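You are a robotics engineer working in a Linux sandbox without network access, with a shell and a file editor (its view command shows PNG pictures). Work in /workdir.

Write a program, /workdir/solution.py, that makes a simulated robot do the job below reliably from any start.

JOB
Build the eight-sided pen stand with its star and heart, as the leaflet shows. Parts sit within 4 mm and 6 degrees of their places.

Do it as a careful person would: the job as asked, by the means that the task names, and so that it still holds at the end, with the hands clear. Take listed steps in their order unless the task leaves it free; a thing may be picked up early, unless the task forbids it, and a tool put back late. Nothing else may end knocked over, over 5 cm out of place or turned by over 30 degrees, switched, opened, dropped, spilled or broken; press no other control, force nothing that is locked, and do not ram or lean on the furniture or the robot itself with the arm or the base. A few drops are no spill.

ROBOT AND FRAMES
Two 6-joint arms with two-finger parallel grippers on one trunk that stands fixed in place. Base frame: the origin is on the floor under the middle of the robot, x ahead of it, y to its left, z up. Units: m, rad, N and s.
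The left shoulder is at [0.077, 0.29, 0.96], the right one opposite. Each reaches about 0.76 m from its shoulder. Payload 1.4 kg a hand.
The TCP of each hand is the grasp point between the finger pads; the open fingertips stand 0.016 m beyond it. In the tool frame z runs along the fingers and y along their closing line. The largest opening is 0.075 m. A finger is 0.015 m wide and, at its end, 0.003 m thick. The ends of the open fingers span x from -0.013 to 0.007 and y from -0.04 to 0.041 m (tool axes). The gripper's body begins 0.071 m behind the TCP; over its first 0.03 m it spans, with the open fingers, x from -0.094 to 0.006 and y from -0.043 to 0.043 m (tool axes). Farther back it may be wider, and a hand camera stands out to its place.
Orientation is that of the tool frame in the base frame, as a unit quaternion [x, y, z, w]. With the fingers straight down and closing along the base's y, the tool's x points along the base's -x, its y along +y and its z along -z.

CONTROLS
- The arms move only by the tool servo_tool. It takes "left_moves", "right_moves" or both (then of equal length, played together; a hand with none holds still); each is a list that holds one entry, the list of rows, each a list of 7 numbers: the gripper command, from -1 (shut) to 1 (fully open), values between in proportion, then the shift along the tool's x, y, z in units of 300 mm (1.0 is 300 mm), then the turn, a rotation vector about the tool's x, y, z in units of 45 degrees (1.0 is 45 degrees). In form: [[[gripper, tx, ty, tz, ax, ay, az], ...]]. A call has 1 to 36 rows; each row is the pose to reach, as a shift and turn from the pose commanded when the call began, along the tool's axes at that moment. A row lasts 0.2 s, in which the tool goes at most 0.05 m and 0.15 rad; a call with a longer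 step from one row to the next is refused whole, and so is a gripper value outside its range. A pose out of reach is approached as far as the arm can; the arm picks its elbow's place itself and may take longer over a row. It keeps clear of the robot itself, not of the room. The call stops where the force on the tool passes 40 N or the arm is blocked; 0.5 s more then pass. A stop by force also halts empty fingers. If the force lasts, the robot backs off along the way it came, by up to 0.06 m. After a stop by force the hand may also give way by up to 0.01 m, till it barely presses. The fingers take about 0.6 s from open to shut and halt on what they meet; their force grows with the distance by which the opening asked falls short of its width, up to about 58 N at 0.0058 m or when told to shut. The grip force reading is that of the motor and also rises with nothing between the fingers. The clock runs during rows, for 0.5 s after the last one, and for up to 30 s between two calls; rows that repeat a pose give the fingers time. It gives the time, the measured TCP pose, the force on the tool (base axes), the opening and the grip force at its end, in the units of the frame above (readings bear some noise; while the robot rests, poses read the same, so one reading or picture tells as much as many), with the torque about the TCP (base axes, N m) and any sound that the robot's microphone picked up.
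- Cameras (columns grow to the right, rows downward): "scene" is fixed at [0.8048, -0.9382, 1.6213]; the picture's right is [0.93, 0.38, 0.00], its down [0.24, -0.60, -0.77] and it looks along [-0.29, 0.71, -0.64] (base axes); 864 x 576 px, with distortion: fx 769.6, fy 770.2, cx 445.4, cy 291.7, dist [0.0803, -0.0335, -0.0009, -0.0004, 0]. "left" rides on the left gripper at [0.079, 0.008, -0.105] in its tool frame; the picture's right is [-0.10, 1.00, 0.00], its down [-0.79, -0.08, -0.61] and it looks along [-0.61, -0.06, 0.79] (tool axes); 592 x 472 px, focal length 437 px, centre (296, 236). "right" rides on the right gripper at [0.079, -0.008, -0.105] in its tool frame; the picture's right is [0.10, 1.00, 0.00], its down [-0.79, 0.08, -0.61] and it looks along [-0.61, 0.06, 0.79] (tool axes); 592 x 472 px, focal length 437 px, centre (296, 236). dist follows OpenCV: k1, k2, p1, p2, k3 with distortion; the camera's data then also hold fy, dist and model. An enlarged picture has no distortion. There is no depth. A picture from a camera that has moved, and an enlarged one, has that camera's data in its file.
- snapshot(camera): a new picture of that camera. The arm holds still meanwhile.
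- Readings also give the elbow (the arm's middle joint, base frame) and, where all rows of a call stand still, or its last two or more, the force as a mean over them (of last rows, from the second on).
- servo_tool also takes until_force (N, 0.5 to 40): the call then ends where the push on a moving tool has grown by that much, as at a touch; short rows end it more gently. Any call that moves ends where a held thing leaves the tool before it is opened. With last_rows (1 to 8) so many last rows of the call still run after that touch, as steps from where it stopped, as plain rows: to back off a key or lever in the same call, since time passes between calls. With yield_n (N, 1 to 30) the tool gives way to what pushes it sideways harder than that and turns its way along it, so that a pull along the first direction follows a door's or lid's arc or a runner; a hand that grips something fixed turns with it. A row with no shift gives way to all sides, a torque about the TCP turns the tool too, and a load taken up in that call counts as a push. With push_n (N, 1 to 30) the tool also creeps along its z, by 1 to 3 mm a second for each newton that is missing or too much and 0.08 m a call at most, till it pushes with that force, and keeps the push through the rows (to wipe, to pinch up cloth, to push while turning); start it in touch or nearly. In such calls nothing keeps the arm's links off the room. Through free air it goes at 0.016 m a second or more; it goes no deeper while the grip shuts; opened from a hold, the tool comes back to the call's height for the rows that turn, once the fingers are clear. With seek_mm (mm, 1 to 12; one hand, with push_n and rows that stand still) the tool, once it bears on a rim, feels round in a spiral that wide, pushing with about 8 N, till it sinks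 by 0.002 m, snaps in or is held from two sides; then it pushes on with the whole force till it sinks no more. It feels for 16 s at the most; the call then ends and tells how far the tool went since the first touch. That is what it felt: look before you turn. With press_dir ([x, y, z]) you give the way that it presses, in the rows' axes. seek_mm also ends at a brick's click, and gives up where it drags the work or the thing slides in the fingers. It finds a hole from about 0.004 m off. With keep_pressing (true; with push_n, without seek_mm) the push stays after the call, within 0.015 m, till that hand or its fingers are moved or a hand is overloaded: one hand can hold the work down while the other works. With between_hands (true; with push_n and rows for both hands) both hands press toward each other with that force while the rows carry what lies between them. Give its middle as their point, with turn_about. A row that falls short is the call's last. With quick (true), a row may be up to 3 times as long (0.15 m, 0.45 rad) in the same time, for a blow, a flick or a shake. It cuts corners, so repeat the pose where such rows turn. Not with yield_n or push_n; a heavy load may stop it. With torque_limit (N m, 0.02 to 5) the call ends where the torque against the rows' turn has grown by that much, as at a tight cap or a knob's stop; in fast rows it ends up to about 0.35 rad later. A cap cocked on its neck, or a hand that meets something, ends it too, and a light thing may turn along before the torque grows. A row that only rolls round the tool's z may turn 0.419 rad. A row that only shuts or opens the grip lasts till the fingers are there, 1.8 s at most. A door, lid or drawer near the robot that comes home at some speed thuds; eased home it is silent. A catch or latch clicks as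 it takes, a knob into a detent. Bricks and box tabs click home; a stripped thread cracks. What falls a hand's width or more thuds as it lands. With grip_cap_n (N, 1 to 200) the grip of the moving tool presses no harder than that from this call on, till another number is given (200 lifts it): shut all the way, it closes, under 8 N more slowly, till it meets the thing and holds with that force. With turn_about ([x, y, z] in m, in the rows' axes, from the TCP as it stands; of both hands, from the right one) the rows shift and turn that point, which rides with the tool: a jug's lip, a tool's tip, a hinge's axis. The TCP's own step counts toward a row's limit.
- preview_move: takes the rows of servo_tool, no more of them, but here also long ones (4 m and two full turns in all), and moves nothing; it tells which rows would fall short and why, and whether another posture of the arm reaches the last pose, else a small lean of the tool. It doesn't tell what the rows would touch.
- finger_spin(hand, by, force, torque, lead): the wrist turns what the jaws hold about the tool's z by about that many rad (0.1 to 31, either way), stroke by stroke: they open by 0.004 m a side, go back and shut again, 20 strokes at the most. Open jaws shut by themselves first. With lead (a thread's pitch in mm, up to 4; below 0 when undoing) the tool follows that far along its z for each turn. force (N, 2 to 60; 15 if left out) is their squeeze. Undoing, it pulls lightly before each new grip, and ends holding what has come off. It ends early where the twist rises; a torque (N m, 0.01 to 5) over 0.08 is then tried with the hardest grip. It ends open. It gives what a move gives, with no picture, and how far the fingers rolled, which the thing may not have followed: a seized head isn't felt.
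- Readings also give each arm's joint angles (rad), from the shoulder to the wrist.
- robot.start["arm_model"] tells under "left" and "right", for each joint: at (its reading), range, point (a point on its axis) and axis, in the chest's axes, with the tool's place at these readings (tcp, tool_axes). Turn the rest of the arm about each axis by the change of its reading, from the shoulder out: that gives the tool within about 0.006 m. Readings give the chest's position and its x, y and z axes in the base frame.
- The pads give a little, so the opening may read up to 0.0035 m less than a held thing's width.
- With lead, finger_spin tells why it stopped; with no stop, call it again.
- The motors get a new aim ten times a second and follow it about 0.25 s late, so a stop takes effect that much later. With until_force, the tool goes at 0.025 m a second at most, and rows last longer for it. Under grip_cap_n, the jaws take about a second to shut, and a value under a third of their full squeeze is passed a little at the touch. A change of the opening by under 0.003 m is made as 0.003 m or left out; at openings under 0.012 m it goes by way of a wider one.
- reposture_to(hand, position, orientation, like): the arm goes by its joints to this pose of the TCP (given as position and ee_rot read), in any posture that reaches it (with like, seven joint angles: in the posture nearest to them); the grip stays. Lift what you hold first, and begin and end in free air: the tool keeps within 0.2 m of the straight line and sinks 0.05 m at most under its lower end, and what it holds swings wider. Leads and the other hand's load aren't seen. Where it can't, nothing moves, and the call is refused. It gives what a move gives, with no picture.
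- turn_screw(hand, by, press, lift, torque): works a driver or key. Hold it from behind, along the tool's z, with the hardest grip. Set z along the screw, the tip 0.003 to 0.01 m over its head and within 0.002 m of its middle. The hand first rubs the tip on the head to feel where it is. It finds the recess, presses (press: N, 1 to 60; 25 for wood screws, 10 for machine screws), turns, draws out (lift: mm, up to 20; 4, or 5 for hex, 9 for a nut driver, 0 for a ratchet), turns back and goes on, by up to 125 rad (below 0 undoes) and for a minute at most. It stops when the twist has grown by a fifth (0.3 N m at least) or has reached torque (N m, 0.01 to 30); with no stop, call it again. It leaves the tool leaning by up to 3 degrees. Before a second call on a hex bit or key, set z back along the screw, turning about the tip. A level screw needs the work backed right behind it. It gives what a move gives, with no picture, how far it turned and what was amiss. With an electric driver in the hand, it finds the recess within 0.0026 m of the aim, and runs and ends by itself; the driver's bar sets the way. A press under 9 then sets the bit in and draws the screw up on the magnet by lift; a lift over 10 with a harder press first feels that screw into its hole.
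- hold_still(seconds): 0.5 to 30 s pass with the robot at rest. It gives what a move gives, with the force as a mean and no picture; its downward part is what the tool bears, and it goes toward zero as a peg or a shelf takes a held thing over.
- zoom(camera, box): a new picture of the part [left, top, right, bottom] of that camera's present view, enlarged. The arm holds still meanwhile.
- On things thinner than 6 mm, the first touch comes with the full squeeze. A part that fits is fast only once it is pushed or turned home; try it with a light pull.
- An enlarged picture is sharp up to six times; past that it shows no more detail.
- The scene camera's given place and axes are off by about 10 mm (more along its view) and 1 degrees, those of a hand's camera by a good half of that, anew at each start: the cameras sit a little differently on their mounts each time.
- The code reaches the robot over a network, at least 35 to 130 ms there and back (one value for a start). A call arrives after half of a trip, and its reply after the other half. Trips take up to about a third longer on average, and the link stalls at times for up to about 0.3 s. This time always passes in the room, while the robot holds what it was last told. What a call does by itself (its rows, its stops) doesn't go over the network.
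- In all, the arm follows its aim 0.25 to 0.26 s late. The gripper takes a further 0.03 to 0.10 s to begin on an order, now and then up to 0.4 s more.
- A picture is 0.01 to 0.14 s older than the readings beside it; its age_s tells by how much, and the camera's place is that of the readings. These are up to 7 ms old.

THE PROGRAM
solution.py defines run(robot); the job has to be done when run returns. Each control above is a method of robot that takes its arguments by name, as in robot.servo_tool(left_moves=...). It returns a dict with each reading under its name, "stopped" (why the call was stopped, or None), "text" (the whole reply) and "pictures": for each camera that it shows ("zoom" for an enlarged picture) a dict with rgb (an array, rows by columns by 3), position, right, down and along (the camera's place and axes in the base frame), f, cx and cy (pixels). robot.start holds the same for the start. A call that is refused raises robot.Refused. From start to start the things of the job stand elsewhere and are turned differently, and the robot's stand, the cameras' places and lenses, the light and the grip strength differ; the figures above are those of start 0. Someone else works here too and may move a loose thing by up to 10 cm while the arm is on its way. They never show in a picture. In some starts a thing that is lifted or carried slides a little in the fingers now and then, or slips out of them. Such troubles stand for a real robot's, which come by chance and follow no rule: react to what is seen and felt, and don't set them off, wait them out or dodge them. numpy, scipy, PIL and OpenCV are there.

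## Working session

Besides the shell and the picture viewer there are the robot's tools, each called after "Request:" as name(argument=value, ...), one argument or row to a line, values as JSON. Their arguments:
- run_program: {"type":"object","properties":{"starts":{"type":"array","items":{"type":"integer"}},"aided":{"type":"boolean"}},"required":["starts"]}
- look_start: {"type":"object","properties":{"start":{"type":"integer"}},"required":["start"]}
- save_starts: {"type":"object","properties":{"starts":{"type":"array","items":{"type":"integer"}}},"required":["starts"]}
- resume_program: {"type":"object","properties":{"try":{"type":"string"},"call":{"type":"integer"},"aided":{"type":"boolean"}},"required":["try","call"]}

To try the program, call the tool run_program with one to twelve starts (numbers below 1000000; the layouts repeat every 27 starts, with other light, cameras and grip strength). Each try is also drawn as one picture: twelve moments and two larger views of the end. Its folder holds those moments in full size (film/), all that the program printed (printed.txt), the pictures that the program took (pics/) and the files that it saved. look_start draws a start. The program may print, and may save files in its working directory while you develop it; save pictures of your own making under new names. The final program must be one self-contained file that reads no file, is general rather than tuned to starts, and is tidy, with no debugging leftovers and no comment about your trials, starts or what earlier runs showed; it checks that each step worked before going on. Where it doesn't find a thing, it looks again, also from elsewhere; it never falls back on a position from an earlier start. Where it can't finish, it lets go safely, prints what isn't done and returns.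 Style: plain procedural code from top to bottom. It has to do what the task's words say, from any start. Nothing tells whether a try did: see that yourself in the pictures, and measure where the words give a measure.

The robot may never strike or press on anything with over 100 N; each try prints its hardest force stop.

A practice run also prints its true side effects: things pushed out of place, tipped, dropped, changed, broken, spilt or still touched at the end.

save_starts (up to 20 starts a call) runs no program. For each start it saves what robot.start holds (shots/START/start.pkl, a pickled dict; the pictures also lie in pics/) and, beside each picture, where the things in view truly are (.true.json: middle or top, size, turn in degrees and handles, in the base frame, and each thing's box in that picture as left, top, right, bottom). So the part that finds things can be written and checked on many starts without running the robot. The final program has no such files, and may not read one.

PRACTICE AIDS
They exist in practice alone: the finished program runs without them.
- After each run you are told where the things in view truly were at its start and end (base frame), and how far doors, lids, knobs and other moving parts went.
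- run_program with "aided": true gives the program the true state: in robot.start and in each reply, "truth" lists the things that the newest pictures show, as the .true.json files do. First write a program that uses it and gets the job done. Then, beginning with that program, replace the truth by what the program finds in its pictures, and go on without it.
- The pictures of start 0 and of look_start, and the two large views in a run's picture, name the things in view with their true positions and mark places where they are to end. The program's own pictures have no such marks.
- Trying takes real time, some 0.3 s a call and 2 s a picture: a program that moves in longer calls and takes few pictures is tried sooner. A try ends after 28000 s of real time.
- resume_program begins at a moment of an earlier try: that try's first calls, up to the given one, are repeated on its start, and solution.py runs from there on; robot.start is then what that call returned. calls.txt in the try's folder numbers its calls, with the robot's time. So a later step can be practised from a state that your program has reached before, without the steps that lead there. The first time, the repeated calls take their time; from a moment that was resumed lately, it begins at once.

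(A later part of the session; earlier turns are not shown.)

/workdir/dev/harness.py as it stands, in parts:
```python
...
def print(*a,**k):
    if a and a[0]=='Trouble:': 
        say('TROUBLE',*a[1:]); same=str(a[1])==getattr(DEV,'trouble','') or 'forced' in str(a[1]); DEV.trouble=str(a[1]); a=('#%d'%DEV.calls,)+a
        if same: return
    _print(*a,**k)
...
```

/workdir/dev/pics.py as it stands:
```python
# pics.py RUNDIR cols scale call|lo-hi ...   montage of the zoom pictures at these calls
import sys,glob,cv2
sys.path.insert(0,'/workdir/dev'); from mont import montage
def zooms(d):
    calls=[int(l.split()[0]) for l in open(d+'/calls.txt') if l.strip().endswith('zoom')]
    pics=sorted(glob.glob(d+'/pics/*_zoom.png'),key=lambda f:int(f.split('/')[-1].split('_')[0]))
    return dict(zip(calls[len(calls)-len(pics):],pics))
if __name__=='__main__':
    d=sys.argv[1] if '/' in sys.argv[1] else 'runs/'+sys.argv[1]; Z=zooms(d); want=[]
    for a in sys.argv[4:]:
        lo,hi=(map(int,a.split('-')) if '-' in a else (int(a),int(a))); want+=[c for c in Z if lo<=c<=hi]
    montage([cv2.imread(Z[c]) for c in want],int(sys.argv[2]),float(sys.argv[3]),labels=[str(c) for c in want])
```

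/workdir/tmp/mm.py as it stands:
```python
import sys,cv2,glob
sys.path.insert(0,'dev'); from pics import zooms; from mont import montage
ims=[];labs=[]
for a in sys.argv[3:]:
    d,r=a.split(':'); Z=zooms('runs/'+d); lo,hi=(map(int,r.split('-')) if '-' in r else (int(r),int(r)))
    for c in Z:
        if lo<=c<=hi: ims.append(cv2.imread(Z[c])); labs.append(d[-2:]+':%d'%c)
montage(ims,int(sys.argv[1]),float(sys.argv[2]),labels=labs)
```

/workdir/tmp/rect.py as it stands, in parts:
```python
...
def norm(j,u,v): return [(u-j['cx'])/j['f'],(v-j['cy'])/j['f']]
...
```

```bash
cd /workdir && cat > tmp/judge2.py <<'E'
# lines: start | base x y z turn | liner | rim | star | heart | then staves as p/g x y turn (mm)
import sys,numpy as np
for line in sys.stdin:
    F=[f.split() for f in line.strip().split('|')]
    if len(F)<3: continue
    b=np.array(F[1],float); c,s=np.cos(np.radians(b[3])),np.sin(np.radians(b[3])); out=[]
    for n,f in zip(['liner','rim','star','heart']+['stave']*8,F[2:]):
        g=f[0]=='g'; v=np.array(f[1:] if n=='stave' else f,float)
        d=v[:3]-b[:3]; q=np.array([c*d[0]+s*d[1]-26,-s*d[0]+c*d[1],d[2]]); ang=np.degrees(np.arctan2(q[1],q[0])); rel=v[3]-b[3]
        if n=='stave':
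            k=round((ang-45*g)/90)*90+45*g; w=(31.5*np.cos(np.radians(k)),31.5*np.sin(np.radians(k)),51); e=(rel-k)%180-90
        else: w,e=dict(liner=((0,0,46),0),rim=((0,0,106),(rel+22.5)%45-22.5),star=((-78,24,62),(rel+90)%180-90),heart=((-78,-24,32),(rel+90)%180-90))[n]
        out.append((np.linalg.norm(q-w),abs(e),n))
    print(F[0][0],len(out),'parts; worst %.1f mm (%s), %.0f deg'%(max(out)[0],max(out)[2],max(o[1] for o in out)),' '.join('%.1f'%o[0] for o in out[:4]))
E
python3 tmp/judge2.py <<'E'
230|539 -65 760 15|565 -58 806 30|565 -58 866 107|482 -52 822 15|495 -101 792 14|p 572 -89 811 -165|g 580 -31 811 -30|p 595 -50 811 -74|g 591 -74 811 -120|p 534 -66 811 -74|g 549 -85 811 -30|p 556 -28 811 -165|g 538 -43 811 -119
231|543 -61 760 12|569 -57 806 -144|568 -56 866 -34|488 -49 822 11|498 -96 792 12|p 575 -87 811 -167|g 586 -31 811 -32|p 599 -49 811 -77|g 595 -73 811 -122|p 538 -63 811 -78|g 552 -82 811 -33|p 562 -26 811 -168|g 543 -40 811 -123
232|485 -97 760 8|510 -93 806 32|511 -94 866 -128|430 -83 822 8|436 -128 792 7|p 514 -124 811 -171|g 530 -68 811 -37|p 540 -89 811 -81|g 535 -112 811 -127|p 479 -98 811 -82|g 492 -119 811 -36|p 506 -62 811 -172|g 485 -75 811 -126
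234|546 -80 760 11|572 -76 806 92|571 -74 866 146|491 -65 822 11|500 -114 792 11|p 578 -106 811 -169|g 589 -50 811 -34|p 602 -70 811 -79|g 597 -93 811 -124|p 541 -81 811 -79|g 554 -101 811 -33|p 566 -44 811 -169|g 546 -58 811 -124
235|488 -86 760 8|514 -83 806 -138|514 -82 866 52|434 -72 822 8|440 -117 792 7|p 519 -114 811 -172|g 533 -58 811 -37|p 545 -78 811 -82|g 539 -101 811 -126|p 483 -87 811 -82|g 495 -108 811 -37|p 510 -51 811 -172|g 489 -64 811 -127
236|488 -16 760 13|512 -10 806 -153|514 -10 866 -77|432 -4 822 13|443 -51 792 12|p 542 -3 811 -76|g 529 16 811 -31|p 520 -40 811 -167|g 539 -25 811 -121|p 505 21 811 -166|g 497 -36 811 -31|p 483 -17 811 -76|g 486 6 811 -122
237|501 -21 760 13|527 -16 806 -75|527 -16 866 -122|445 -8 822 13|456 -57 792 12|p 533 -46 811 -167|g 543 10 811 -32|p 557 -9 811 -76|g 552 -33 811 -122|p 496 -22 811 -78|g 510 -42 811 -32|p 520 14 811 -167|g 500 0 811 -122
238|553 -66 760 17|578 -59 806 29|578 -59 866 62|497 -58 822 17|511 -105 792 17|p 607 -49 811 -73|g 592 -32 811 -28|p 587 -88 811 -162|g 606 -73 811 -118|p 570 -29 811 -163|g 563 -86 811 -27|p 548 -67 811 -73|g 550 -44 811 -118
239|482 -72 760 9|508 -68 806 -92|507 -69 866 -36|427 -57 822 9|435 -103 792 8|p 513 -98 811 -171|g 526 -44 811 -36|p 539 -64 811 -81|g 532 -86 811 -126|p 477 -73 811 -81|g 490 -94 811 -35|p 503 -38 811 -171|g 482 -50 811 -126
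240|521 -39 760 14|546 -34 806 -132|547 -33 866 -76|466 -31 822 14|477 -75 792 13|p 553 -63 811 -166|g 562 -8 811 -31|p 576 -26 811 -76|g 573 -50 811 -121|p 516 -40 811 -76|g 530 -60 811 -31|p 539 -4 811 -166|g 520 -18 811 -121
241|526 -31 760 16|551 -24 806 161|553 -23 866 16|470 -22 822 15|483 -68 792 15|p 560 -53 811 -165|g 566 2 811 -29|p 581 -15 811 -74|g 579 -40 811 -119|p 522 -32 811 -74|g 536 -51 811 -30|p 543 6 811 -164|g 524 -9 811 -119
E
```

```text
230 12 parts; worst 3.3 mm (star), 2 deg 0.9 0.9 3.3 0.6
231 12 parts; worst 1.9 mm (stave), 1 deg 1.5 0.6 1.1 1.1
232 12 parts; worst 2.5 mm (star), 1 deg 0.8 0.7 2.5 0.8
234 12 parts; worst 1.5 mm (star), 1 deg 1.1 1.2 1.5 0.7
235 12 parts; worst 2.7 mm (star), 1 deg 0.7 0.5 2.7 0.2
236 12 parts; worst 2.1 mm (stave), 1 deg 1.3 0.7 0.3 0.3
237 12 parts; worst 1.7 mm (stave), 1 deg 1.1 1.1 1.3 1.0
238 12 parts; worst 1.6 mm (stave), 1 deg 0.6 0.6 0.8 1.1
239 12 parts; worst 1.6 mm (stave), 1 deg 0.3 1.3 0.6 1.0
240 12 parts; worst 3.0 mm (star), 1 deg 1.3 0.8 3.0 0.7
241 12 parts; worst 2.2 mm (rim), 1 deg 0.2 2.2 0.7 0.5
```

View /workdir/runs/052_start238/film.png

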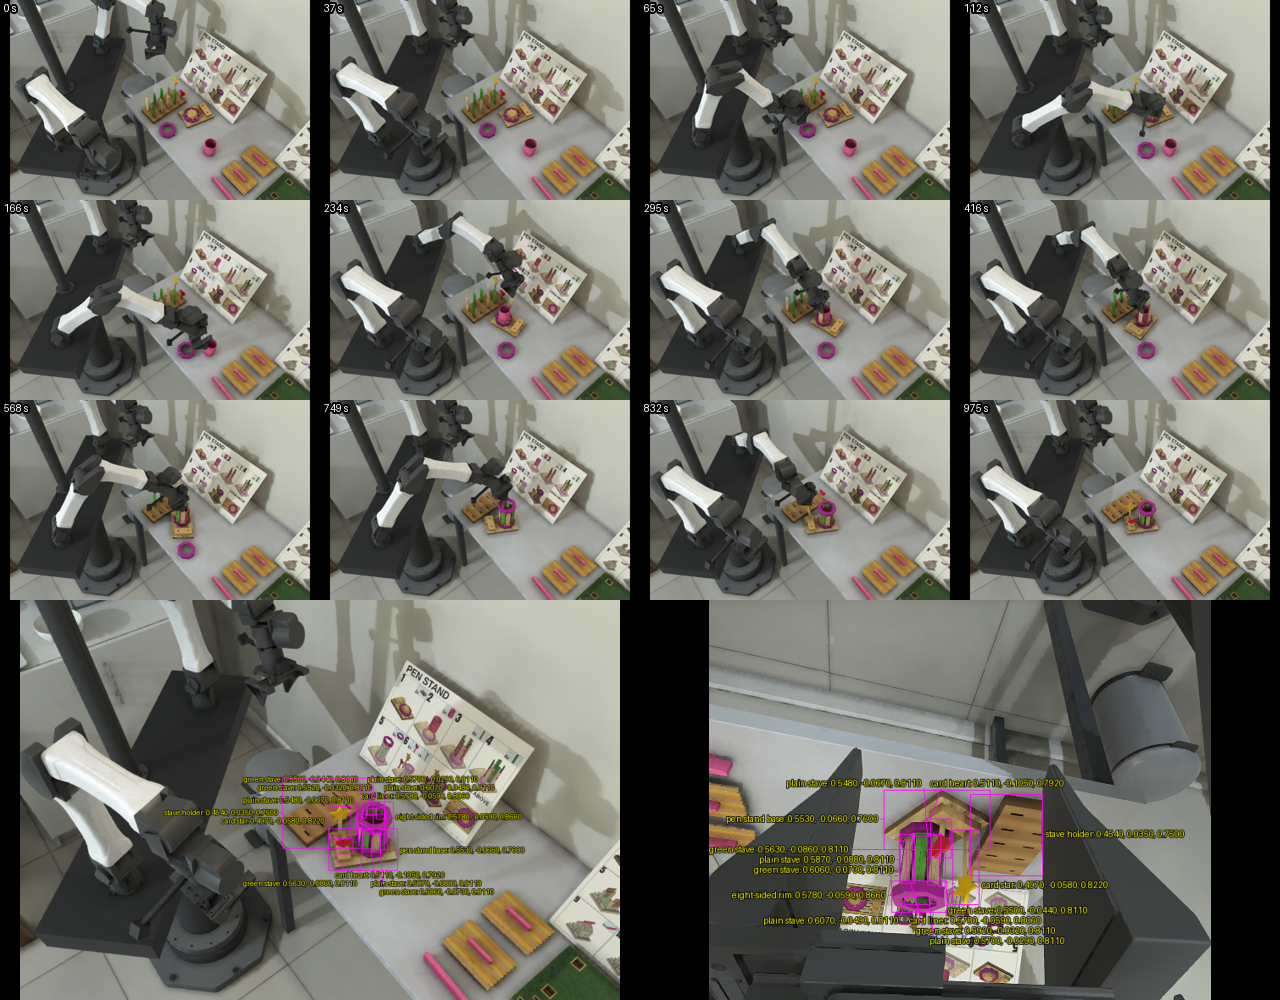

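Request:
run_program(
  starts=[242,243,244,245,246,247,248,249,250,251,252,253],
  aided=false,
)

```text
start 242: the program ran to its end; ended at 1673 s after 1294 calls; force stops 0; side effects: none; picture: runs/053_start242/film.png
truly, at the start (base frame, m): pen stand base middle [0.617, -0.052, 0.76], turned -48.0 degrees; card liner middle [0.62, -0.341, 0.776], turned 90.0 degrees; eight-sided rim middle [0.493, -0.133, 0.749], turned -75.0 degrees; card star middle [0.489, 0.114, 0.814], turned -40.0 degrees; card heart middle [0.534, 0.073, 0.784], turned -40.0 degrees; plain stave middle [0.37, -0.033, 0.803], turned -40.0 degrees; green stave middle [0.399, 0.003, 0.803], turned -40.0 degrees; plain stave middle [0.441, -0.032, 0.803], turned -40.0 degrees; green stave middle [0.411, -0.067, 0.803], turned -40.0 degrees; plain stave middle [0.47, 0.003, 0.803], turned -40.0 degrees; green stave middle [0.429, 0.038, 0.803], turned -40.0 degrees; plain stave middle [0.459, 0.073, 0.803], turned -40.0 degrees; green stave middle [0.5, 0.038, 0.803], turned -40.0 degrees; stave holder middle [0.448, 0.018, 0.75], turned -40.0 degrees
truly, at the end (base frame, m): pen stand base middle [0.526, -0.121, 0.76], turned 7.0 degrees; card liner middle [0.552, -0.118, 0.806], turned 83.0 degrees; eight-sided rim middle [0.628, -0.241, 0.749], turned -135.0 degrees; card star middle [0.49, 0.116, 0.814], turned -41.0 degrees; card heart middle [0.533, 0.074, 0.784], turned -41.0 degrees; plain stave middle [0.556, -0.151, 0.811], turned -173.0 degrees; green stave middle [0.541, -0.027, 0.75], turned -153.0 degrees; plain stave middle [0.586, -0.113, 0.811], turned -83.0 degrees; green stave middle [0.577, -0.137, 0.811], turned -128.0 degrees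; plain stave middle [0.521, -0.121, 0.811], turned -83.0 degrees; green stave middle [0.428, 0.04, 0.803], turned -41.0 degrees; plain stave middle [0.548, -0.084, 0.811], turned -173.0 degrees; green stave middle [0.525, -0.097, 0.811], turned -128.0 degrees; stave holder middle [0.446, 0.02, 0.75], turned -41.0 degrees
Trouble: the left arm was stopped: stopped in row 27 (left hand): the held thing left the tool; the commanded pose is now the measured one
Trouble: the green part does not go into its hole
Trouble: the green part does not go into its hole
Trouble: the green part does not go into its hole
Trouble: the green part does not go into its hole
Trouble: the green part does not go into its hole
Trouble: the green part does not go into its hole
Trouble: the green part does not go into its hole
Trouble: the green part does not go into its hole
Not done: set stave 7; set stave 8; put on the rim; set the star; set the heart

start 243: the program ran to its end; ended at 870 s after 523 calls; force stops 0; side effects: none; picture: runs/053_start243/film.png
truly, at the start (base frame, m): pen stand base middle [0.555, -0.056, 0.76], turned -142.0 degrees; card liner middle [0.673, -0.108, 0.776], turned -8.0 degrees; eight-sided rim middle [0.658, -0.268, 0.749], turned 27.0 degrees; card star middle [0.468, 0.087, 0.814], turned -58.0 degrees; card heart middle [0.498, 0.035, 0.784], turned -58.0 degrees; plain stave middle [0.309, -0.017, 0.803], turned -58.0 degrees; green stave middle [0.348, 0.008, 0.803], turned -58.0 degrees; plain stave middle [0.377, -0.038, 0.803], turned -58.0 degrees; green stave middle [0.338, -0.062, 0.803], turned -58.0 degrees; plain stave middle [0.416, -0.013, 0.803], turned -58.0 degrees; green stave middle [0.387, 0.033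, 0.803], turned -58.0 degrees; plain stave middle [0.426, 0.057, 0.803], turned -58.0 degrees; green stave middle [0.455, 0.011, 0.803], turned -58.0 degrees; stave holder middle [0.399, 0.008, 0.75], turned -58.0 degrees; pen stand leaflet middle [0.712, 0.113, 0.873], turned -43.0 degrees
truly, at the end (base frame, m): pen stand base middle [0.489, -0.101, 0.76], turned 8.0 degrees; card liner middle [0.515, -0.098, 0.806], turned -138.0 degrees; eight-sided rim middle [0.515, -0.098, 0.866], turned 53.0 degrees; card star middle [0.435, -0.084, 0.822], turned 8.0 degrees; card heart middle [0.442, -0.132, 0.792], turned 7.0 degrees; plain stave middle [0.545, -0.093, 0.811], turned -82.0 degrees; green stave middle [0.533, -0.073, 0.811], turned -37.0 degrees; plain stave middle [0.52, -0.128, 0.811], turned -172.0 degrees; green stave middle [0.54, -0.115, 0.811], turned -126.0 degrees; plain stave middle [0.511, -0.066, 0.811], turned -172.0 degrees; green stave middle [0.497, -0.123, 0.811], turned -36.0 degrees; plain stave middle [0.484, -0.102, 0.811], turned -82.0 degrees; green stave middle [0.491, -0.079, 0.811], turned -127.0 degrees; stave holder middle [0.399, 0.009, 0.75], turned -58.0 degrees
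Trouble: the base is not where it was
The pen stand is built.

start 244: the program ran to its end; ended at 861 s after 514 calls; force stops 0; side effects: none; picture: runs/053_start244/film.png
truly, at the start (base frame, m): pen stand base middle [0.602, 0.042, 0.76], turned 148.0 degrees; card liner middle [0.475, -0.044, 0.776], turned 60.0 degrees; eight-sided rim middle [0.642, -0.255, 0.749], turned 18.0 degrees; card star middle [0.462, 0.165, 0.814], turned -45.0 degrees; card heart middle [0.503, 0.121, 0.784], turned -45.0 degrees; plain stave middle [0.33, 0.029, 0.803], turned -45.0 degrees; green stave middle [0.363, 0.062, 0.803], turned -45.0 degrees; plain stave middle [0.401, 0.024, 0.803], turned -45.0 degrees; green stave middle [0.368, -0.009, 0.803], turned -45.0 degrees; plain stave middle [0.433, 0.056, 0.803], turned -45.0 degrees; green stave middle [0.395, 0.094, 0.803], turned -45.0 degrees; plain stave middle [0.428, 0.127, 0.803], turned -45.0 degrees; green stave middle [0.466, 0.089, 0.803], turned -45.0 degrees; stave holder middle [0.412, 0.073, 0.75], turned -45.0 degrees; pen stand leaflet middle [0.711, 0.202, 0.873], turned -45.0 degrees
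truly, at the end (base frame, m): pen stand base middle [0.514, -0.029, 0.76], turned 12.0 degrees; card liner middle [0.539, -0.023, 0.806], turned -69.0 degrees; eight-sided rim middle [0.54, -0.023, 0.866], turned 13.0 degrees; card star middle [0.459, -0.016, 0.822], turned 12.0 degrees; card heart middle [0.469, -0.063, 0.792], turned 11.0 degrees; plain stave middle [0.569, -0.017, 0.811], turned -78.0 degrees; green stave middle [0.557, 0.002, 0.811], turned -33.0 degrees; plain stave middle [0.546, -0.053, 0.811], turned -168.0 degrees; green stave middle [0.565, -0.04, 0.811], turned -123.0 degrees; plain stave middle [0.533, 0.007, 0.811], turned -168.0 degrees; green stave middle [0.523, -0.05, 0.811], turned -33.0 degrees; plain stave middle [0.509, -0.031, 0.811], turned -78.0 degrees; green stave middle [0.513, -0.007, 0.811], turned -123.0 degrees; stave holder middle [0.411, 0.074, 0.75], turned -45.0 degrees; pen stand leaflet middle [0.711, 0.202, 0.873], turned -45.0 degrees
The pen stand is built.

start 245: the program ran to its end; ended at 854 s after 548 calls; force stops 0; side effects: none; picture: runs/053_start245/film.png
truly, at the start (base frame, m): pen stand base middle [0.595, -0.016, 0.76], turned 151.0 degrees; card liner middle [0.517, -0.155, 0.776], turned 156.0 degrees; eight-sided rim middle [0.701, -0.173, 0.749], turned -37.0 degrees; card star middle [0.447, 0.199, 0.814], turned -34.0 degrees; card heart middle [0.496, 0.164, 0.784], turned -34.0 degrees; plain stave middle [0.344, 0.041, 0.803], turned -34.0 degrees; green stave middle [0.369, 0.079, 0.803], turned -34.0 degrees; plain stave middle [0.414, 0.048, 0.803], turned -34.0 degrees; green stave middle [0.388, 0.01, 0.803], turned -34.0 degrees; plain stave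 middle [0.44, 0.087, 0.803], turned -34.0 degrees; green stave middle [0.395, 0.117, 0.803], turned -34.0 degrees; plain stave middle [0.421, 0.155, 0.803], turned -34.0 degrees; green stave middle [0.466, 0.125, 0.803], turned -34.0 degrees; stave holder middle [0.416, 0.1, 0.75], turned -34.0 degrees; pen stand leaflet middle [0.707, 0.18, 0.873], turned -51.0 degrees
truly, at the end (base frame, m): pen stand base middle [0.509, -0.022, 0.76], turned 14.0 degrees; card liner middle [0.534, -0.016, 0.806], turned 45.0 degrees; eight-sided rim middle [0.534, -0.017, 0.866], turned -31.0 degrees; card star middle [0.452, -0.009, 0.822], turned 14.0 degrees; card heart middle [0.465, -0.058, 0.792], turned 14.0 degrees; plain stave middle [0.564, -0.008, 0.811], turned -76.0 degrees; green stave middle [0.55, 0.01, 0.811], turned -31.0 degrees; plain stave middle [0.542, -0.047, 0.811], turned -166.0 degrees; green stave middle [0.561, -0.032, 0.811], turned -121.0 degrees; plain stave middle [0.527, 0.013, 0.811], turned -166.0 degrees; green stave middle [0.518, -0.043, 0.811], turned -31.0 degrees; plain stave middle [0.505, -0.023, 0.811], turned -76.0 degrees; green stave middle [0.508, 0.0, 0.811], turned -121.0 degrees; stave holder middle [0.415, 0.1, 0.75], turned -34.0 degrees; pen stand leaflet middle [0.707, 0.18, 0.873], turned -51.0 degrees
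The pen stand is built.

start 246: the program ran to its end; ended at 940 s after 561 calls; force stops 0; side effects: none; picture: runs/053_start246/film.png
truly, at the start (base frame, m): pen stand base middle [0.534, -0.014, 0.76], turned 27.0 degrees; card liner middle [0.685, -0.081, 0.776], turned 29.0 degrees; eight-sided rim middle [0.618, -0.198, 0.749], turned 109.0 degrees; card star middle [0.459, 0.18, 0.814], turned -44.0 degrees; card heart middle [0.501, 0.137, 0.784], turned -44.0 degrees; plain stave middle [0.33, 0.042, 0.803], turned -44.0 degrees; green stave middle [0.362, 0.075, 0.803], turned -44.0 degrees; plain stave middle [0.401, 0.038, 0.803], turned -44.0 degrees; green stave middle [0.369, 0.005, 0.803], turned -44.0 degrees; plain stave middle [0.432, 0.071, 0.803], turned -44.0 degrees; green stave middle [0.394, 0.109, 0.803], turned -44.0 degrees; plain stave middle [0.426, 0.142, 0.803], turned -44.0 degrees; green stave middle [0.464, 0.104, 0.803], turned -44.0 degrees; stave holder middle [0.411, 0.088, 0.75], turned -44.0 degrees
truly, at the end (base frame, m): pen stand base middle [0.496, -0.026, 0.76], turned 16.0 degrees; card liner middle [0.521, -0.019, 0.806], turned 4.0 degrees; eight-sided rim middle [0.522, -0.017, 0.866], turned 106.0 degrees; card star middle [0.439, -0.017, 0.822], turned 16.0 degrees; card heart middle [0.453, -0.064, 0.792], turned 16.0 degrees; plain stave middle [0.529, -0.049, 0.811], turned -164.0 degrees; green stave middle [0.535, 0.008, 0.811], turned -29.0 degrees; plain stave middle [0.55, -0.01, 0.811], turned -74.0 degrees; green stave middle [0.549, -0.034, 0.811], turned -119.0 degrees; plain stave middle [0.491, -0.028, 0.811], turned -74.0 degrees; green stave middle [0.506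, -0.045, 0.811], turned -28.0 degrees; plain stave middle [0.512, 0.011, 0.811], turned -164.0 degrees; green stave middle [0.493, -0.004, 0.811], turned -119.0 degrees; stave holder middle [0.41, 0.089, 0.75], turned -44.0 degrees
The pen stand is built.

start 247: the program ran to its end; ended at 855 s after 522 calls; force stops 0; side effects: none; picture: runs/053_start247/film.png
truly, at the start (base frame, m): pen stand base middle [0.642, -0.039, 0.76], turned -132.0 degrees; card liner middle [0.778, -0.102, 0.776], turned -32.0 degrees; eight-sided rim middle [0.672, -0.201, 0.749], turned -4.0 degrees; card star middle [0.539, 0.214, 0.814], turned -45.0 degrees; card heart middle [0.58, 0.171, 0.784], turned -45.0 degrees; plain stave middle [0.408, 0.077, 0.803], turned -45.0 degrees; green stave middle [0.44, 0.11, 0.803], turned -45.0 degrees; plain stave middle [0.479, 0.072, 0.803], turned -45.0 degrees; green stave middle [0.447, 0.039, 0.803], turned -45.0 degrees; plain stave middle [0.511, 0.105, 0.803], turned -45.0 degrees; green stave middle [0.473, 0.143, 0.803], turned -45.0 degrees; plain stave middle [0.505, 0.176, 0.803], turned -45.0 degrees; green stave middle [0.543, 0.138, 0.803], turned -45.0 degrees; stave holder middle [0.49, 0.122, 0.75], turned -45.0 degrees
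truly, at the end (base frame, m): pen stand base middle [0.554, -0.014, 0.76], turned 19.0 degrees; card liner middle [0.578, -0.005, 0.806], turned -155.0 degrees; eight-sided rim middle [0.579, -0.005, 0.866], turned 19.0 degrees; card star middle [0.497, -0.008, 0.822], turned 19.0 degrees; card heart middle [0.513, -0.053, 0.792], turned 18.0 degrees; plain stave middle [0.607, 0.005, 0.811], turned -71.0 degrees; green stave middle [0.593, 0.023, 0.811], turned -26.0 degrees; plain stave middle [0.589, -0.035, 0.811], turned -161.0 degrees; green stave middle [0.607, -0.019, 0.811], turned -116.0 degrees; plain stave middle [0.569, 0.025, 0.811], turned -161.0 degrees; green stave middle [0.566, -0.033, 0.811], turned -26.0 degrees; plain stave middle [0.55, -0.016, 0.811], turned -71.0 degrees; green stave middle [0.55, 0.008, 0.811], turned -116.0 degrees; stave holder middle [0.487, 0.124, 0.75], turned -45.0 degrees
Trouble: the right hand missed the base part
The pen stand is built.

start 248: the program ran to its end; ended at 942 s after 614 calls; force stops 0; side effects: none; picture: runs/053_start248/film.png
truly, at the start (base frame, m): pen stand base middle [0.626, -0.047, 0.76], turned -36.0 degrees; card liner middle [0.659, -0.221, 0.776], turned 112.0 degrees; eight-sided rim middle [0.532, -0.141, 0.749], turned -144.0 degrees; card star middle [0.505, 0.106, 0.814], turned -46.0 degrees; card heart middle [0.546, 0.062, 0.784], turned -46.0 degrees; plain stave middle [0.372, -0.028, 0.803], turned -46.0 degrees; green stave middle [0.405, 0.004, 0.803], turned -46.0 degrees; plain stave middle [0.443, -0.034, 0.803], turned -46.0 degrees; green stave middle [0.41, -0.066, 0.803], turned -46.0 degrees; plain stave middle [0.476, -0.002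, 0.803], turned -46.0 degrees; green stave middle [0.438, 0.037, 0.803], turned -46.0 degrees; plain stave middle [0.471, 0.069, 0.803], turned -46.0 degrees; green stave middle [0.509, 0.03, 0.803], turned -46.0 degrees; stave holder middle [0.455, 0.015, 0.75], turned -46.0 degrees
truly, at the end (base frame, m): pen stand base middle [0.522, -0.116, 0.76], turned 8.0 degrees; card liner middle [0.547, -0.113, 0.806], turned 87.0 degrees; eight-sided rim middle [0.548, -0.112, 0.866], turned -172.0 degrees; card star middle [0.468, -0.1, 0.822], turned 8.0 degrees; card heart middle [0.474, -0.147, 0.792], turned 7.0 degrees; plain stave middle [0.552, -0.143, 0.811], turned -172.0 degrees; green stave middle [0.566, -0.089, 0.811], turned -37.0 degrees; plain stave middle [0.578, -0.109, 0.811], turned -82.0 degrees; green stave middle [0.572, -0.131, 0.811], turned -127.0 degrees; plain stave middle [0.517, -0.117, 0.811], turned -82.0 degrees; green stave middle [0.529, -0.138, 0.811], turned -37.0 degrees; plain stave middle [0.544, -0.082, 0.811], turned -172.0 degrees; green stave middle [0.523, -0.094, 0.811], turned -127.0 degrees; stave holder middle [0.453, 0.018, 0.75], turned -46.0 degrees
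Trouble: the base is not where it was
The pen stand is built.

start 249: the program ran to its end; ended at 1003 s after 682 calls; force stops 0; side effects: none; picture: runs/053_start249/film.png
truly, at the start (base frame, m): pen stand base middle [0.562, -0.216, 0.76], turned 131.0 degrees; card liner middle [0.61, -0.093, 0.776], turned -158.0 degrees; eight-sided rim middle [0.743, -0.221, 0.749], turned 50.0 degrees; card star middle [0.515, 0.139, 0.814], turned -47.0 degrees; card heart middle [0.555, 0.094, 0.784], turned -47.0 degrees; plain stave middle [0.38, 0.007, 0.803], turned -47.0 degrees; green stave middle [0.413, 0.038, 0.803], turned -47.0 degrees; plain stave middle [0.45, -0.001, 0.803], turned -47.0 degrees; green stave middle [0.417, -0.033, 0.803], turned -47.0 degrees; plain stave middle [0.484, 0.031, 0.803], turned -47.0 degrees; green stave middle [0.447, 0.07, 0.803], turned -47.0 degrees; plain stave middle [0.48, 0.101, 0.803], turned -47.0 degrees; green stave middle [0.517, 0.062, 0.803], turned -47.0 degrees; stave holder middle [0.463, 0.048, 0.75], turned -47.0 degrees; pen stand leaflet middle [0.734, 0.111, 0.873], turned -45.0 degrees
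truly, at the end (base frame, m): pen stand base middle [0.524, -0.092, 0.76], turned 11.0 degrees; card liner middle [0.55, -0.087, 0.806], turned 72.0 degrees; eight-sided rim middle [0.55, -0.087, 0.866], turned 54.0 degrees; card star middle [0.469, -0.078, 0.822], turned 11.0 degrees; card heart middle [0.478, -0.126, 0.792], turned 10.0 degrees; plain stave middle [0.58, -0.082, 0.811], turned -79.0 degrees; green stave middle [0.568, -0.061, 0.811], turned -34.0 degrees; plain stave middle [0.556, -0.117, 0.811], turned -169.0 degrees; green stave middle [0.575, -0.104, 0.811], turned -124.0 degrees; plain stave middle [0.544, -0.056, 0.811], turned -168.0 degrees; green stave middle [0.532, -0.113, 0.811], turned -35.0 degrees; plain stave middle [0.519, -0.093, 0.811], turned -79.0 degrees; green stave middle [0.524, -0.07, 0.811], turned -123.0 degrees; stave holder middle [0.461, 0.051, 0.75], turned -47.0 degrees
Trouble: the rim is not where it was
The pen stand is built.

start 250: the program ran to its end; ended at 1058 s after 661 calls; force stops 0; side effects: none; picture: runs/053_start250/film.png
truly, at the start (base frame, m): pen stand base middle [0.517, -0.01, 0.76], turned -145.0 degrees; card liner middle [0.762, -0.132, 0.776], turned 11.0 degrees; eight-sided rim middle [0.626, -0.208, 0.749], turned 92.0 degrees; card star middle [0.456, 0.212, 0.814], turned -40.0 degrees; card heart middle [0.501, 0.173, 0.784], turned -40.0 degrees; plain stave middle [0.338, 0.065, 0.803], turned -40.0 degrees; green stave middle [0.367, 0.1, 0.803], turned -40.0 degrees; plain stave middle [0.408, 0.066, 0.803], turned -40.0 degrees; green stave middle [0.379, 0.03, 0.803], turned -40.0 degrees; plain stave middle [0.438, 0.101, 0.803], turned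 -40.0 degrees; green stave middle [0.396, 0.136, 0.803], turned -40.0 degrees; plain stave middle [0.425, 0.171, 0.803], turned -40.0 degrees; green stave middle [0.467, 0.137, 0.803], turned -40.0 degrees; stave holder middle [0.415, 0.116, 0.75], turned -40.0 degrees
truly, at the end (base frame, m): pen stand base middle [0.492, -0.013, 0.76], turned 14.0 degrees; card liner middle [0.517, -0.007, 0.806], turned -109.0 degrees; eight-sided rim middle [0.519, -0.007, 0.866], turned 103.0 degrees; card star middle [0.437, -0.005, 0.822], turned 14.0 degrees; card heart middle [0.448, -0.049, 0.792], turned 14.0 degrees; plain stave middle [0.547, 0.0, 0.811], turned -76.0 degrees; green stave middle [0.533, 0.019, 0.811], turned -31.0 degrees; plain stave middle [0.525, -0.038, 0.811], turned -166.0 degrees; green stave middle [0.544, -0.023, 0.811], turned -121.0 degrees; plain stave middle [0.51, 0.023, 0.811], turned -166.0 degrees; green stave middle [0.502, -0.034, 0.811], turned -31.0 degrees; plain stave middle [0.487, -0.014, 0.811], turned -76.0 degrees; green stave middle [0.491, 0.009, 0.811], turned -121.0 degrees; stave holder middle [0.413, 0.117, 0.75], turned -40.0 degrees
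Trouble: the rim does not go down on its seat
The pen stand is built.

start 251: the program ran to its end; ended at 951 s after 582 calls; force stops 1, the hardest at 40 N; side effects: none; picture: runs/053_start251/film.png
truly, at the start (base frame, m): pen stand base middle [0.579, -0.061, 0.76], turned 48.0 degrees; card liner middle [0.737, -0.282, 0.776], turned -29.0 degrees; eight-sided rim middle [0.697, -0.127, 0.749], turned -52.0 degrees; card star middle [0.455, 0.109, 0.814], turned -44.0 degrees; card heart middle [0.497, 0.067, 0.784], turned -44.0 degrees; plain stave middle [0.326, -0.029, 0.803], turned -44.0 degrees; green stave middle [0.358, 0.004, 0.803], turned -44.0 degrees; plain stave middle [0.397, -0.033, 0.803], turned -44.0 degrees; green stave middle [0.365, -0.067, 0.803], turned -44.0 degrees; plain stave middle [0.429, 0.0, 0.803], turned -44.0 degrees; green stave middle [0.39, 0.037, 0.803], turned -44.0 degrees; plain stave middle [0.422, 0.07, 0.803], turned -44.0 degrees; green stave middle [0.461, 0.033, 0.803], turned -44.0 degrees; stave holder middle [0.408, 0.017, 0.75], turned -44.0 degrees
truly, at the end (base frame, m): pen stand base middle [0.499, -0.1, 0.76], turned 7.0 degrees; card liner middle [0.525, -0.097, 0.806], turned -49.0 degrees; eight-sided rim middle [0.524, -0.097, 0.866], turned -79.0 degrees; card star middle [0.445, -0.083, 0.822], turned 7.0 degrees; card heart middle [0.451, -0.13, 0.792], turned 7.0 degrees; plain stave middle [0.529, -0.127, 0.811], turned -172.0 degrees; green stave middle [0.544, -0.072, 0.811], turned -38.0 degrees; plain stave middle [0.556, -0.092, 0.811], turned -82.0 degrees; green stave middle [0.55, -0.116, 0.811], turned -127.0 degrees; plain stave middle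 [0.493, -0.1, 0.811], turned -83.0 degrees; green stave middle [0.507, -0.12, 0.811], turned -37.0 degrees; plain stave middle [0.521, -0.065, 0.811], turned -172.0 degrees; green stave middle [0.5, -0.077, 0.811], turned -128.0 degrees; stave holder middle [0.406, 0.018, 0.75], turned -44.0 degrees
Trouble: the base is not where it was
Trouble: the right arm was stopped: stopped in row 7 (right hand): the held thing left the tool; the commanded pose is now the measured one
Trouble: the right arm was stopped: stopped in row 7 (right hand): the force on the tool passed its limit at 40 N (the readings are from after the stop); the commanded pose is now the measured one
The pen stand is built.

start 252: the program ran to its end; ended at 961 s after 571 calls; force stops 0; side effects: none; picture: runs/053_start252/film.png
truly, at the start (base frame, m): pen stand base middle [0.637, 0.027, 0.76], turned 40.0 degrees; card liner middle [0.511, -0.076, 0.776], turned 21.0 degrees; eight-sided rim middle [0.734, -0.084, 0.749], turned 47.0 degrees; card star middle [0.525, 0.209, 0.814], turned -37.0 degrees; card heart middle [0.571, 0.172, 0.784], turned -37.0 degrees; plain stave middle [0.414, 0.056, 0.803], turned -37.0 degrees; green stave middle [0.441, 0.093, 0.803], turned -37.0 degrees; plain stave middle [0.484, 0.061, 0.803], turned -37.0 degrees; green stave middle [0.457, 0.024, 0.803], turned -37.0 degrees; plain stave middle [0.512, 0.097, 0.803], turned -37.0 degrees; green stave middle [0.469, 0.13, 0.803], turned -37.0 degrees; plain stave middle [0.496, 0.167, 0.803], turned -37.0 degrees; green stave middle [0.54, 0.134, 0.803], turned -37.0 degrees; stave holder middle [0.489, 0.111, 0.75], turned -37.0 degrees
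truly, at the end (base frame, m): pen stand base middle [0.572, -0.014, 0.76], turned 17.0 degrees; card liner middle [0.596, -0.006, 0.806], turned -17.0 degrees; eight-sided rim middle [0.596, -0.006, 0.866], turned 62.0 degrees; card star middle [0.516, -0.007, 0.822], turned 17.0 degrees; card heart middle [0.53, -0.053, 0.792], turned 17.0 degrees; plain stave middle [0.607, -0.036, 0.811], turned -163.0 degrees; green stave middle [0.612, 0.021, 0.811], turned -28.0 degrees; plain stave middle [0.627, 0.003, 0.811], turned -73.0 degrees; green stave middle [0.623, -0.02, 0.811], turned -118.0 degrees; plain stave middle [0.567, -0.016, 0.811], turned -73.0 degrees; green stave middle [0.583, -0.033, 0.811], turned -28.0 degrees; plain stave middle [0.588, 0.024, 0.811], turned -163.0 degrees; green stave middle [0.569, 0.008, 0.811], turned -118.0 degrees; stave holder middle [0.487, 0.112, 0.75], turned -37.0 degrees
The pen stand is built.

start 253: the program ran to its end; ended at 855 s after 555 calls; force stops 0; side effects: none; picture: runs/053_start253/film.png
truly, at the start (base frame, m): pen stand base middle [0.603, 0.008, 0.76], turned 174.0 degrees; card liner middle [0.493, -0.129, 0.776], turned -15.0 degrees; eight-sided rim middle [0.661, -0.198, 0.749], turned 102.0 degrees; card star middle [0.515, 0.225, 0.814], turned -45.0 degrees; card heart middle [0.556, 0.181, 0.784], turned -45.0 degrees; plain stave middle [0.384, 0.089, 0.803], turned -45.0 degrees; green stave middle [0.416, 0.121, 0.803], turned -45.0 degrees; plain stave middle [0.454, 0.083, 0.803], turned -45.0 degrees; green stave middle [0.422, 0.051, 0.803], turned -45.0 degrees; plain stave middle [0.487, 0.116, 0.803], turned -45.0 degrees; green stave middle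 [0.448, 0.154, 0.803], turned -45.0 degrees; plain stave middle [0.481, 0.187, 0.803], turned -45.0 degrees; green stave middle [0.519, 0.149, 0.803], turned -45.0 degrees; stave holder middle [0.466, 0.133, 0.75], turned -45.0 degrees; pen stand leaflet middle [0.734, 0.182, 0.873], turned -45.0 degrees
truly, at the end (base frame, m): pen stand base middle [0.526, -0.006, 0.76], turned 19.0 degrees; card liner middle [0.551, 0.002, 0.806], turned -135.0 degrees; eight-sided rim middle [0.551, 0.003, 0.866], turned 107.0 degrees; card star middle [0.469, 0.0, 0.823], turned 19.0 degrees; card heart middle [0.485, -0.045, 0.792], turned 17.0 degrees; plain stave middle [0.58, 0.012, 0.811], turned -71.0 degrees; green stave middle [0.565, 0.029, 0.811], turned -26.0 degrees; plain stave middle [0.561, -0.027, 0.811], turned -161.0 degrees; green stave middle [0.579, -0.012, 0.811], turned -116.0 degrees; plain stave middle [0.541, 0.032, 0.811], turned -161.0 degrees; green stave middle [0.537, -0.026, 0.811], turned -26.0 degrees; plain stave middle [0.522, -0.008, 0.811], turned -72.0 degrees; green stave middle [0.522, 0.016, 0.811], turned -117.0 degrees; stave holder middle [0.463, 0.135, 0.75], turned -45.0 degrees
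The pen stand is built.
```

```bash
cd /workdir && cmp solution.py final_v2.py && python3 tmp/judge2.py <<'E'
243|489 -101 760 8|515 -98 806 -138|515 -98 866 53|435 -84 822 8|442 -132 792 7|p 545 -93 811 -82|g 533 -73 811 -37|p 520 -128 811 -172|g 540 -115 811 -126|p 511 -66 811 -172|g 497 -123 811 -36|p 484 -102 811 -82|g 491 -79 811 -127
244|514 -29 760 12|539 -23 806 -69|540 -23 866 13|459 -16 822 12|469 -63 792 11|p 569 -17 811 -78|g 557 2 811 -33|p 546 -53 811 -168|g 565 -40 811 -123|p 533 7 811 -168|g 523 -50 811 -33|p 509 -31 811 -78|g 513 -7 811 -123
245|509 -22 760 14|534 -16 806 45|534 -17 866 -31|452 -9 822 14|465 -58 792 14|p 564 -8 811 -76|g 550 10 811 -31|p 542 -47 811 -166|g 561 -32 811 -121|p 527 13 811 -166|g 518 -43 811 -31|p 505 -23 811 -76|g 508 0 811 -121
246|496 -26 760 16|521 -19 806 4|522 -17 866 106|439 -17 822 16|453 -64 792 16|p 529 -49 811 -164|g 535 8 811 -29|p 550 -10 811 -74|g 549 -34 811 -119|p 491 -28 811 -74|g 506 -45 811 -28|p 512 11 811 -164|g 493 -4 811 -119
247|554 -14 760 19|578 -5 806 -155|579 -5 866 19|497 -8 822 19|513 -53 792 18|p 607 5 811 -71|g 593 23 811 -26|p 589 -35 811 -161|g 607 -19 811 -116|p 569 25 811 -161|g 566 -33 811 -26|p 550 -16 811 -71|g 550 8 811 -116
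248|522 -116 760 8|547 -113 806 87|548 -112 866 -172|468 -100 822 8|474 -147 792 7|p 552 -143 811 -172|g 566 -89 811 -37|p 578 -109 811 -82|g 572 -131 811 -127|p 517 -117 811 -82|g 529 -138 811 -37|p 544 -82 811 -172|g 523 -94 811 -127
249|524 -92 760 11|550 -87 806 72|550 -87 866 54|469 -78 822 11|478 -126 792 10|p 580 -82 811 -79|g 568 -61 811 -34|p 556 -117 811 -169|g 575 -104 811 -124|p 544 -56 811 -168|g 532 -113 811 -35|p 519 -93 811 -79|g 524 -70 811 -123
250|492 -13 760 14|517 -7 806 -109|519 -7 866 103|437 -5 822 14|448 -49 792 14|p 547 0 811 -76|g 533 19 811 -31|p 525 -38 811 -166|g 544 -23 811 -121|p 510 23 811 -166|g 502 -34 811 -31|p 487 -14 811 -76|g 491 9 811 -121
251|499 -100 760 7|525 -97 806 -49|524 -97 866 -79|445 -83 822 7|451 -130 792 7|p 529 -127 811 -172|g 544 -72 811 -38|p 556 -92 811 -82|g 550 -116 811 -127|p 493 -100 811 -83|g 507 -120 811 -37|p 521 -65 811 -172|g 500 -77 811 -128
252|572 -14 760 17|596 -6 806 -17|596 -6 866 62|516 -7 822 17|530 -53 792 17|p 607 -36 811 -163|g 612 21 811 -28|p 627 3 811 -73|g 623 -20 811 -118|p 567 -16 811 -73|g 583 -33 811 -28|p 588 24 811 -163|g 569 8 811 -118
253|526 -6 760 19|551 2 806 -135|551 3 866 107|469 0 823 19|485 -45 792 17|p 580 12 811 -71|g 565 29 811 -26|p 561 -27 811 -161|g 579 -12 811 -116|p 541 32 811 -161|g 537 -26 811 -26|p 522 -8 811 -72|g 522 16 811 -117
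E
awk '{printf "%s:%d%s ", $1,$2,substr($4,1,1)}' runs/053_start242/calls.txt | cut -d' ' -f330-520
```

```text
243 12 parts; worst 1.5 mm (stave), 1 deg 0.7 0.7 1.0 1.2
244 12 parts; worst 1.4 mm (stave), 1 deg 0.7 0.8 0.9 0.9
245 12 parts; worst 2.4 mm (star), 0 deg 0.4 1.3 2.4 0.7
246 12 parts; worst 2.1 mm (rim), 1 deg 0.2 2.1 0.5 0.7
247 12 parts; worst 1.5 mm (stave), 1 deg 0.8 0.7 0.2 0.7
248 12 parts; worst 1.9 mm (stave), 1 deg 1.0 0.5 1.0 0.2
249 12 parts; worst 1.1 mm (stave), 2 deg 0.5 0.5 0.7 0.7
250 12 parts; worst 3.0 mm (star), 1 deg 0.4 1.8 3.0 0.7
251 12 parts; worst 2.3 mm (stave), 4 deg 0.3 0.8 0.7 0.7
252 12 parts; worst 2.1 mm (stave), 0 deg 1.0 1.0 1.1 1.1
253 12 parts; worst 1.9 mm (stave), 2 deg 0.6 0.7 1.0 0.7
330:571s 331:573s 332:578s 333:580s 334:580z 335:580z 336:583s 337:584s 338:584z 339:584z 340:586s 341:586z 342:586z 343:588s 344:589s 345:591s 346:592s 347:594s 348:595s 349:595z 350:595z 351:597s 352:597z 353:597z 354:598s 355:598z 356:598z 357:600s 358:601s 359:603s 360:606s 361:606z 362:606z 363:608s 364:608z 365:608z 366:609s 367:609z 368:609z 369:611s 370:611z 371:611z 372:612s 373:615s 374:615z 375:615z 376:615z 377:615z 378:617s 379:619s 380:624s 381:624z 382:626s 383:627s 384:630s 385:636s 386:637s 387:637z 388:637z 389:640s 390:642s 391:642z 392:642z 393:643s 394:643z 395:643z 396:645s 397:646s 398:650s 399:650z 400:650z 401:652s 402:654s 403:654z 404:654z 405:655z 406:659s 407:660s 408:661z 409:663s 410:667s 411:672s 412:677s 413:677z 414:679s 415:680s 416:686s 417:686z 418:687s 419:689s 420:692s 421:696s 422:698s 423:698z 424:698z 425:700s 426:703s 427:708s 428:708z 429:710s 430:712s 431:714s 432:720s 433:722s 434:722z 435:722z 436:724s 437:726s 438:726z 439:726z 440:728s 441:729s 442:731s 443:732s 444:733s 445:735s 446:735z 447:736z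 448:738s 449:739s 450:741s 451:742s 452:743s 453:745s 454:745z 455:746z 456:747s 457:747z 458:747z 459:748s 460:748z 461:749z 462:751s 463:752s 464:753s 465:755s 466:756s 467:758s 468:758z 469:758z 470:760s 471:760z 472:760z 473:761s 474:761z 475:761z 476:764s 477:765s 478:767s 479:768s 480:769s 481:771s 482:771z 483:772z 484:774s 485:775s 486:777s 487:778s 488:780s 489:782s 490:782z 491:782z 492:784s 493:785s 494:787s 495:789s 496:790s 497:792s 498:792z 499:792z 500:793s 501:793z 502:793z 503:795s 504:795z 505:795z 506:797s 507:798s 508:800s 509:802s 510:803s 511:805s 512:805z 513:805z 514:806s 515:806z 516:807z 517:809s 518:810s 519:812s 520:813s
```

View /workdir/runs/053_start242/film.png

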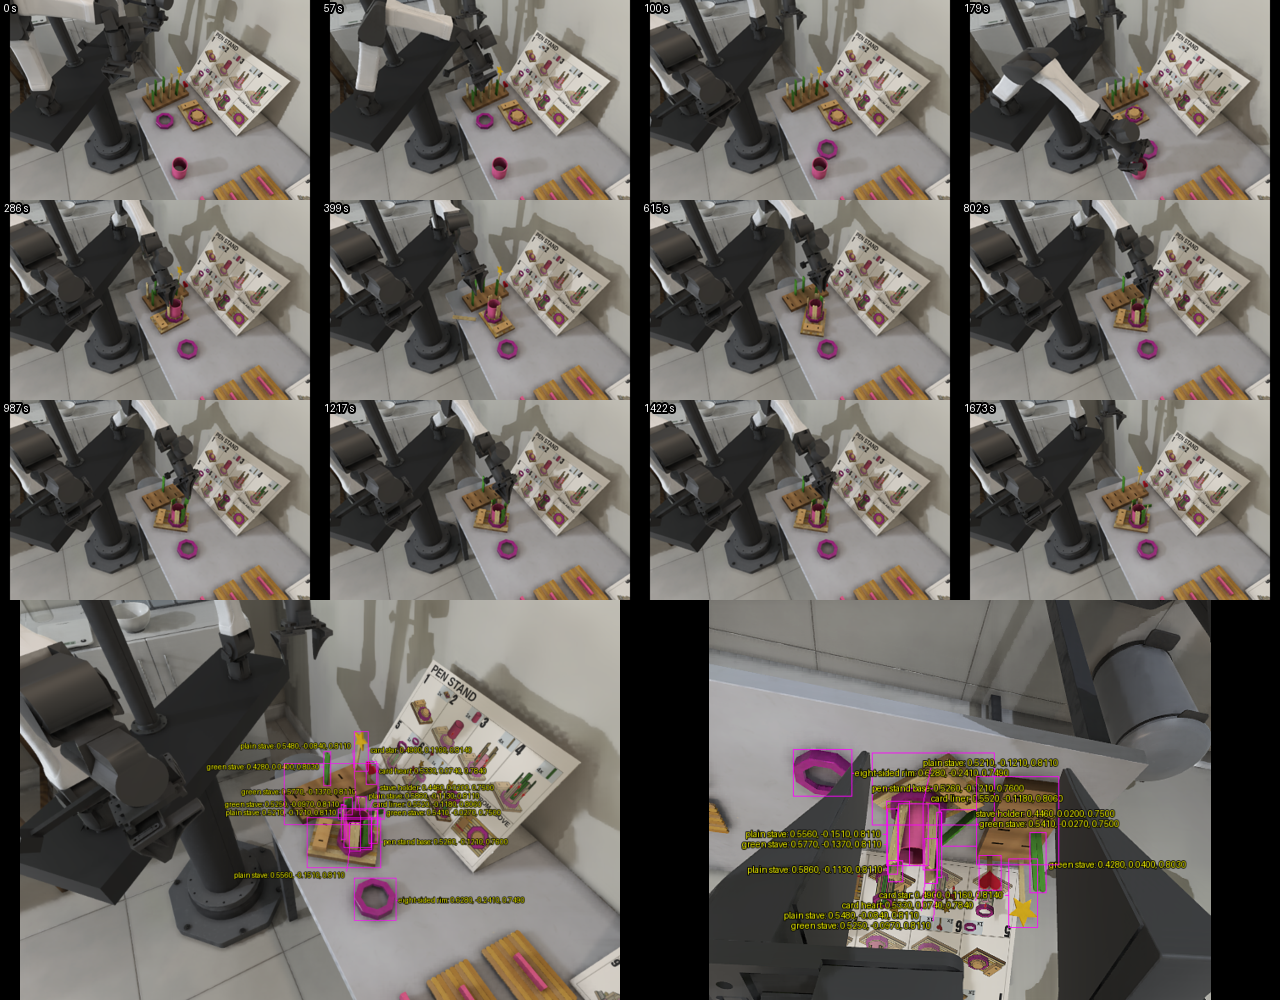

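```bash
cd /workdir && python3 tmp/mm.py 4 0.37 053_start242:434-461 && head -30 dev/replay.py
```

```text
exec(open('dev/lib.py').read())
from pics import zooms
import re
def load_ck(d,step):
    vars(job).update(pickle.load(open(glob.glob(f'{d}/ck_*_s{step}.pkl')[0],'rb')))
def load_view(d,n,camera):
    f=zooms(d)[n]; p=json.load(open(f[:-3]+'json')); p['rgb']=cv2.imread(f)[...,::-1]
    v=make_view(p,job.lenses[camera]['white'])
    if camera=='scene': v['camera']=job.scene_camera.copy()
    return v
def pstr(F): return '(%.1f %.1f %.1f | %.1f %.1f %.1f)'%(*(F[:3,3]*1000),*(rotvec(F)/DEG))
```

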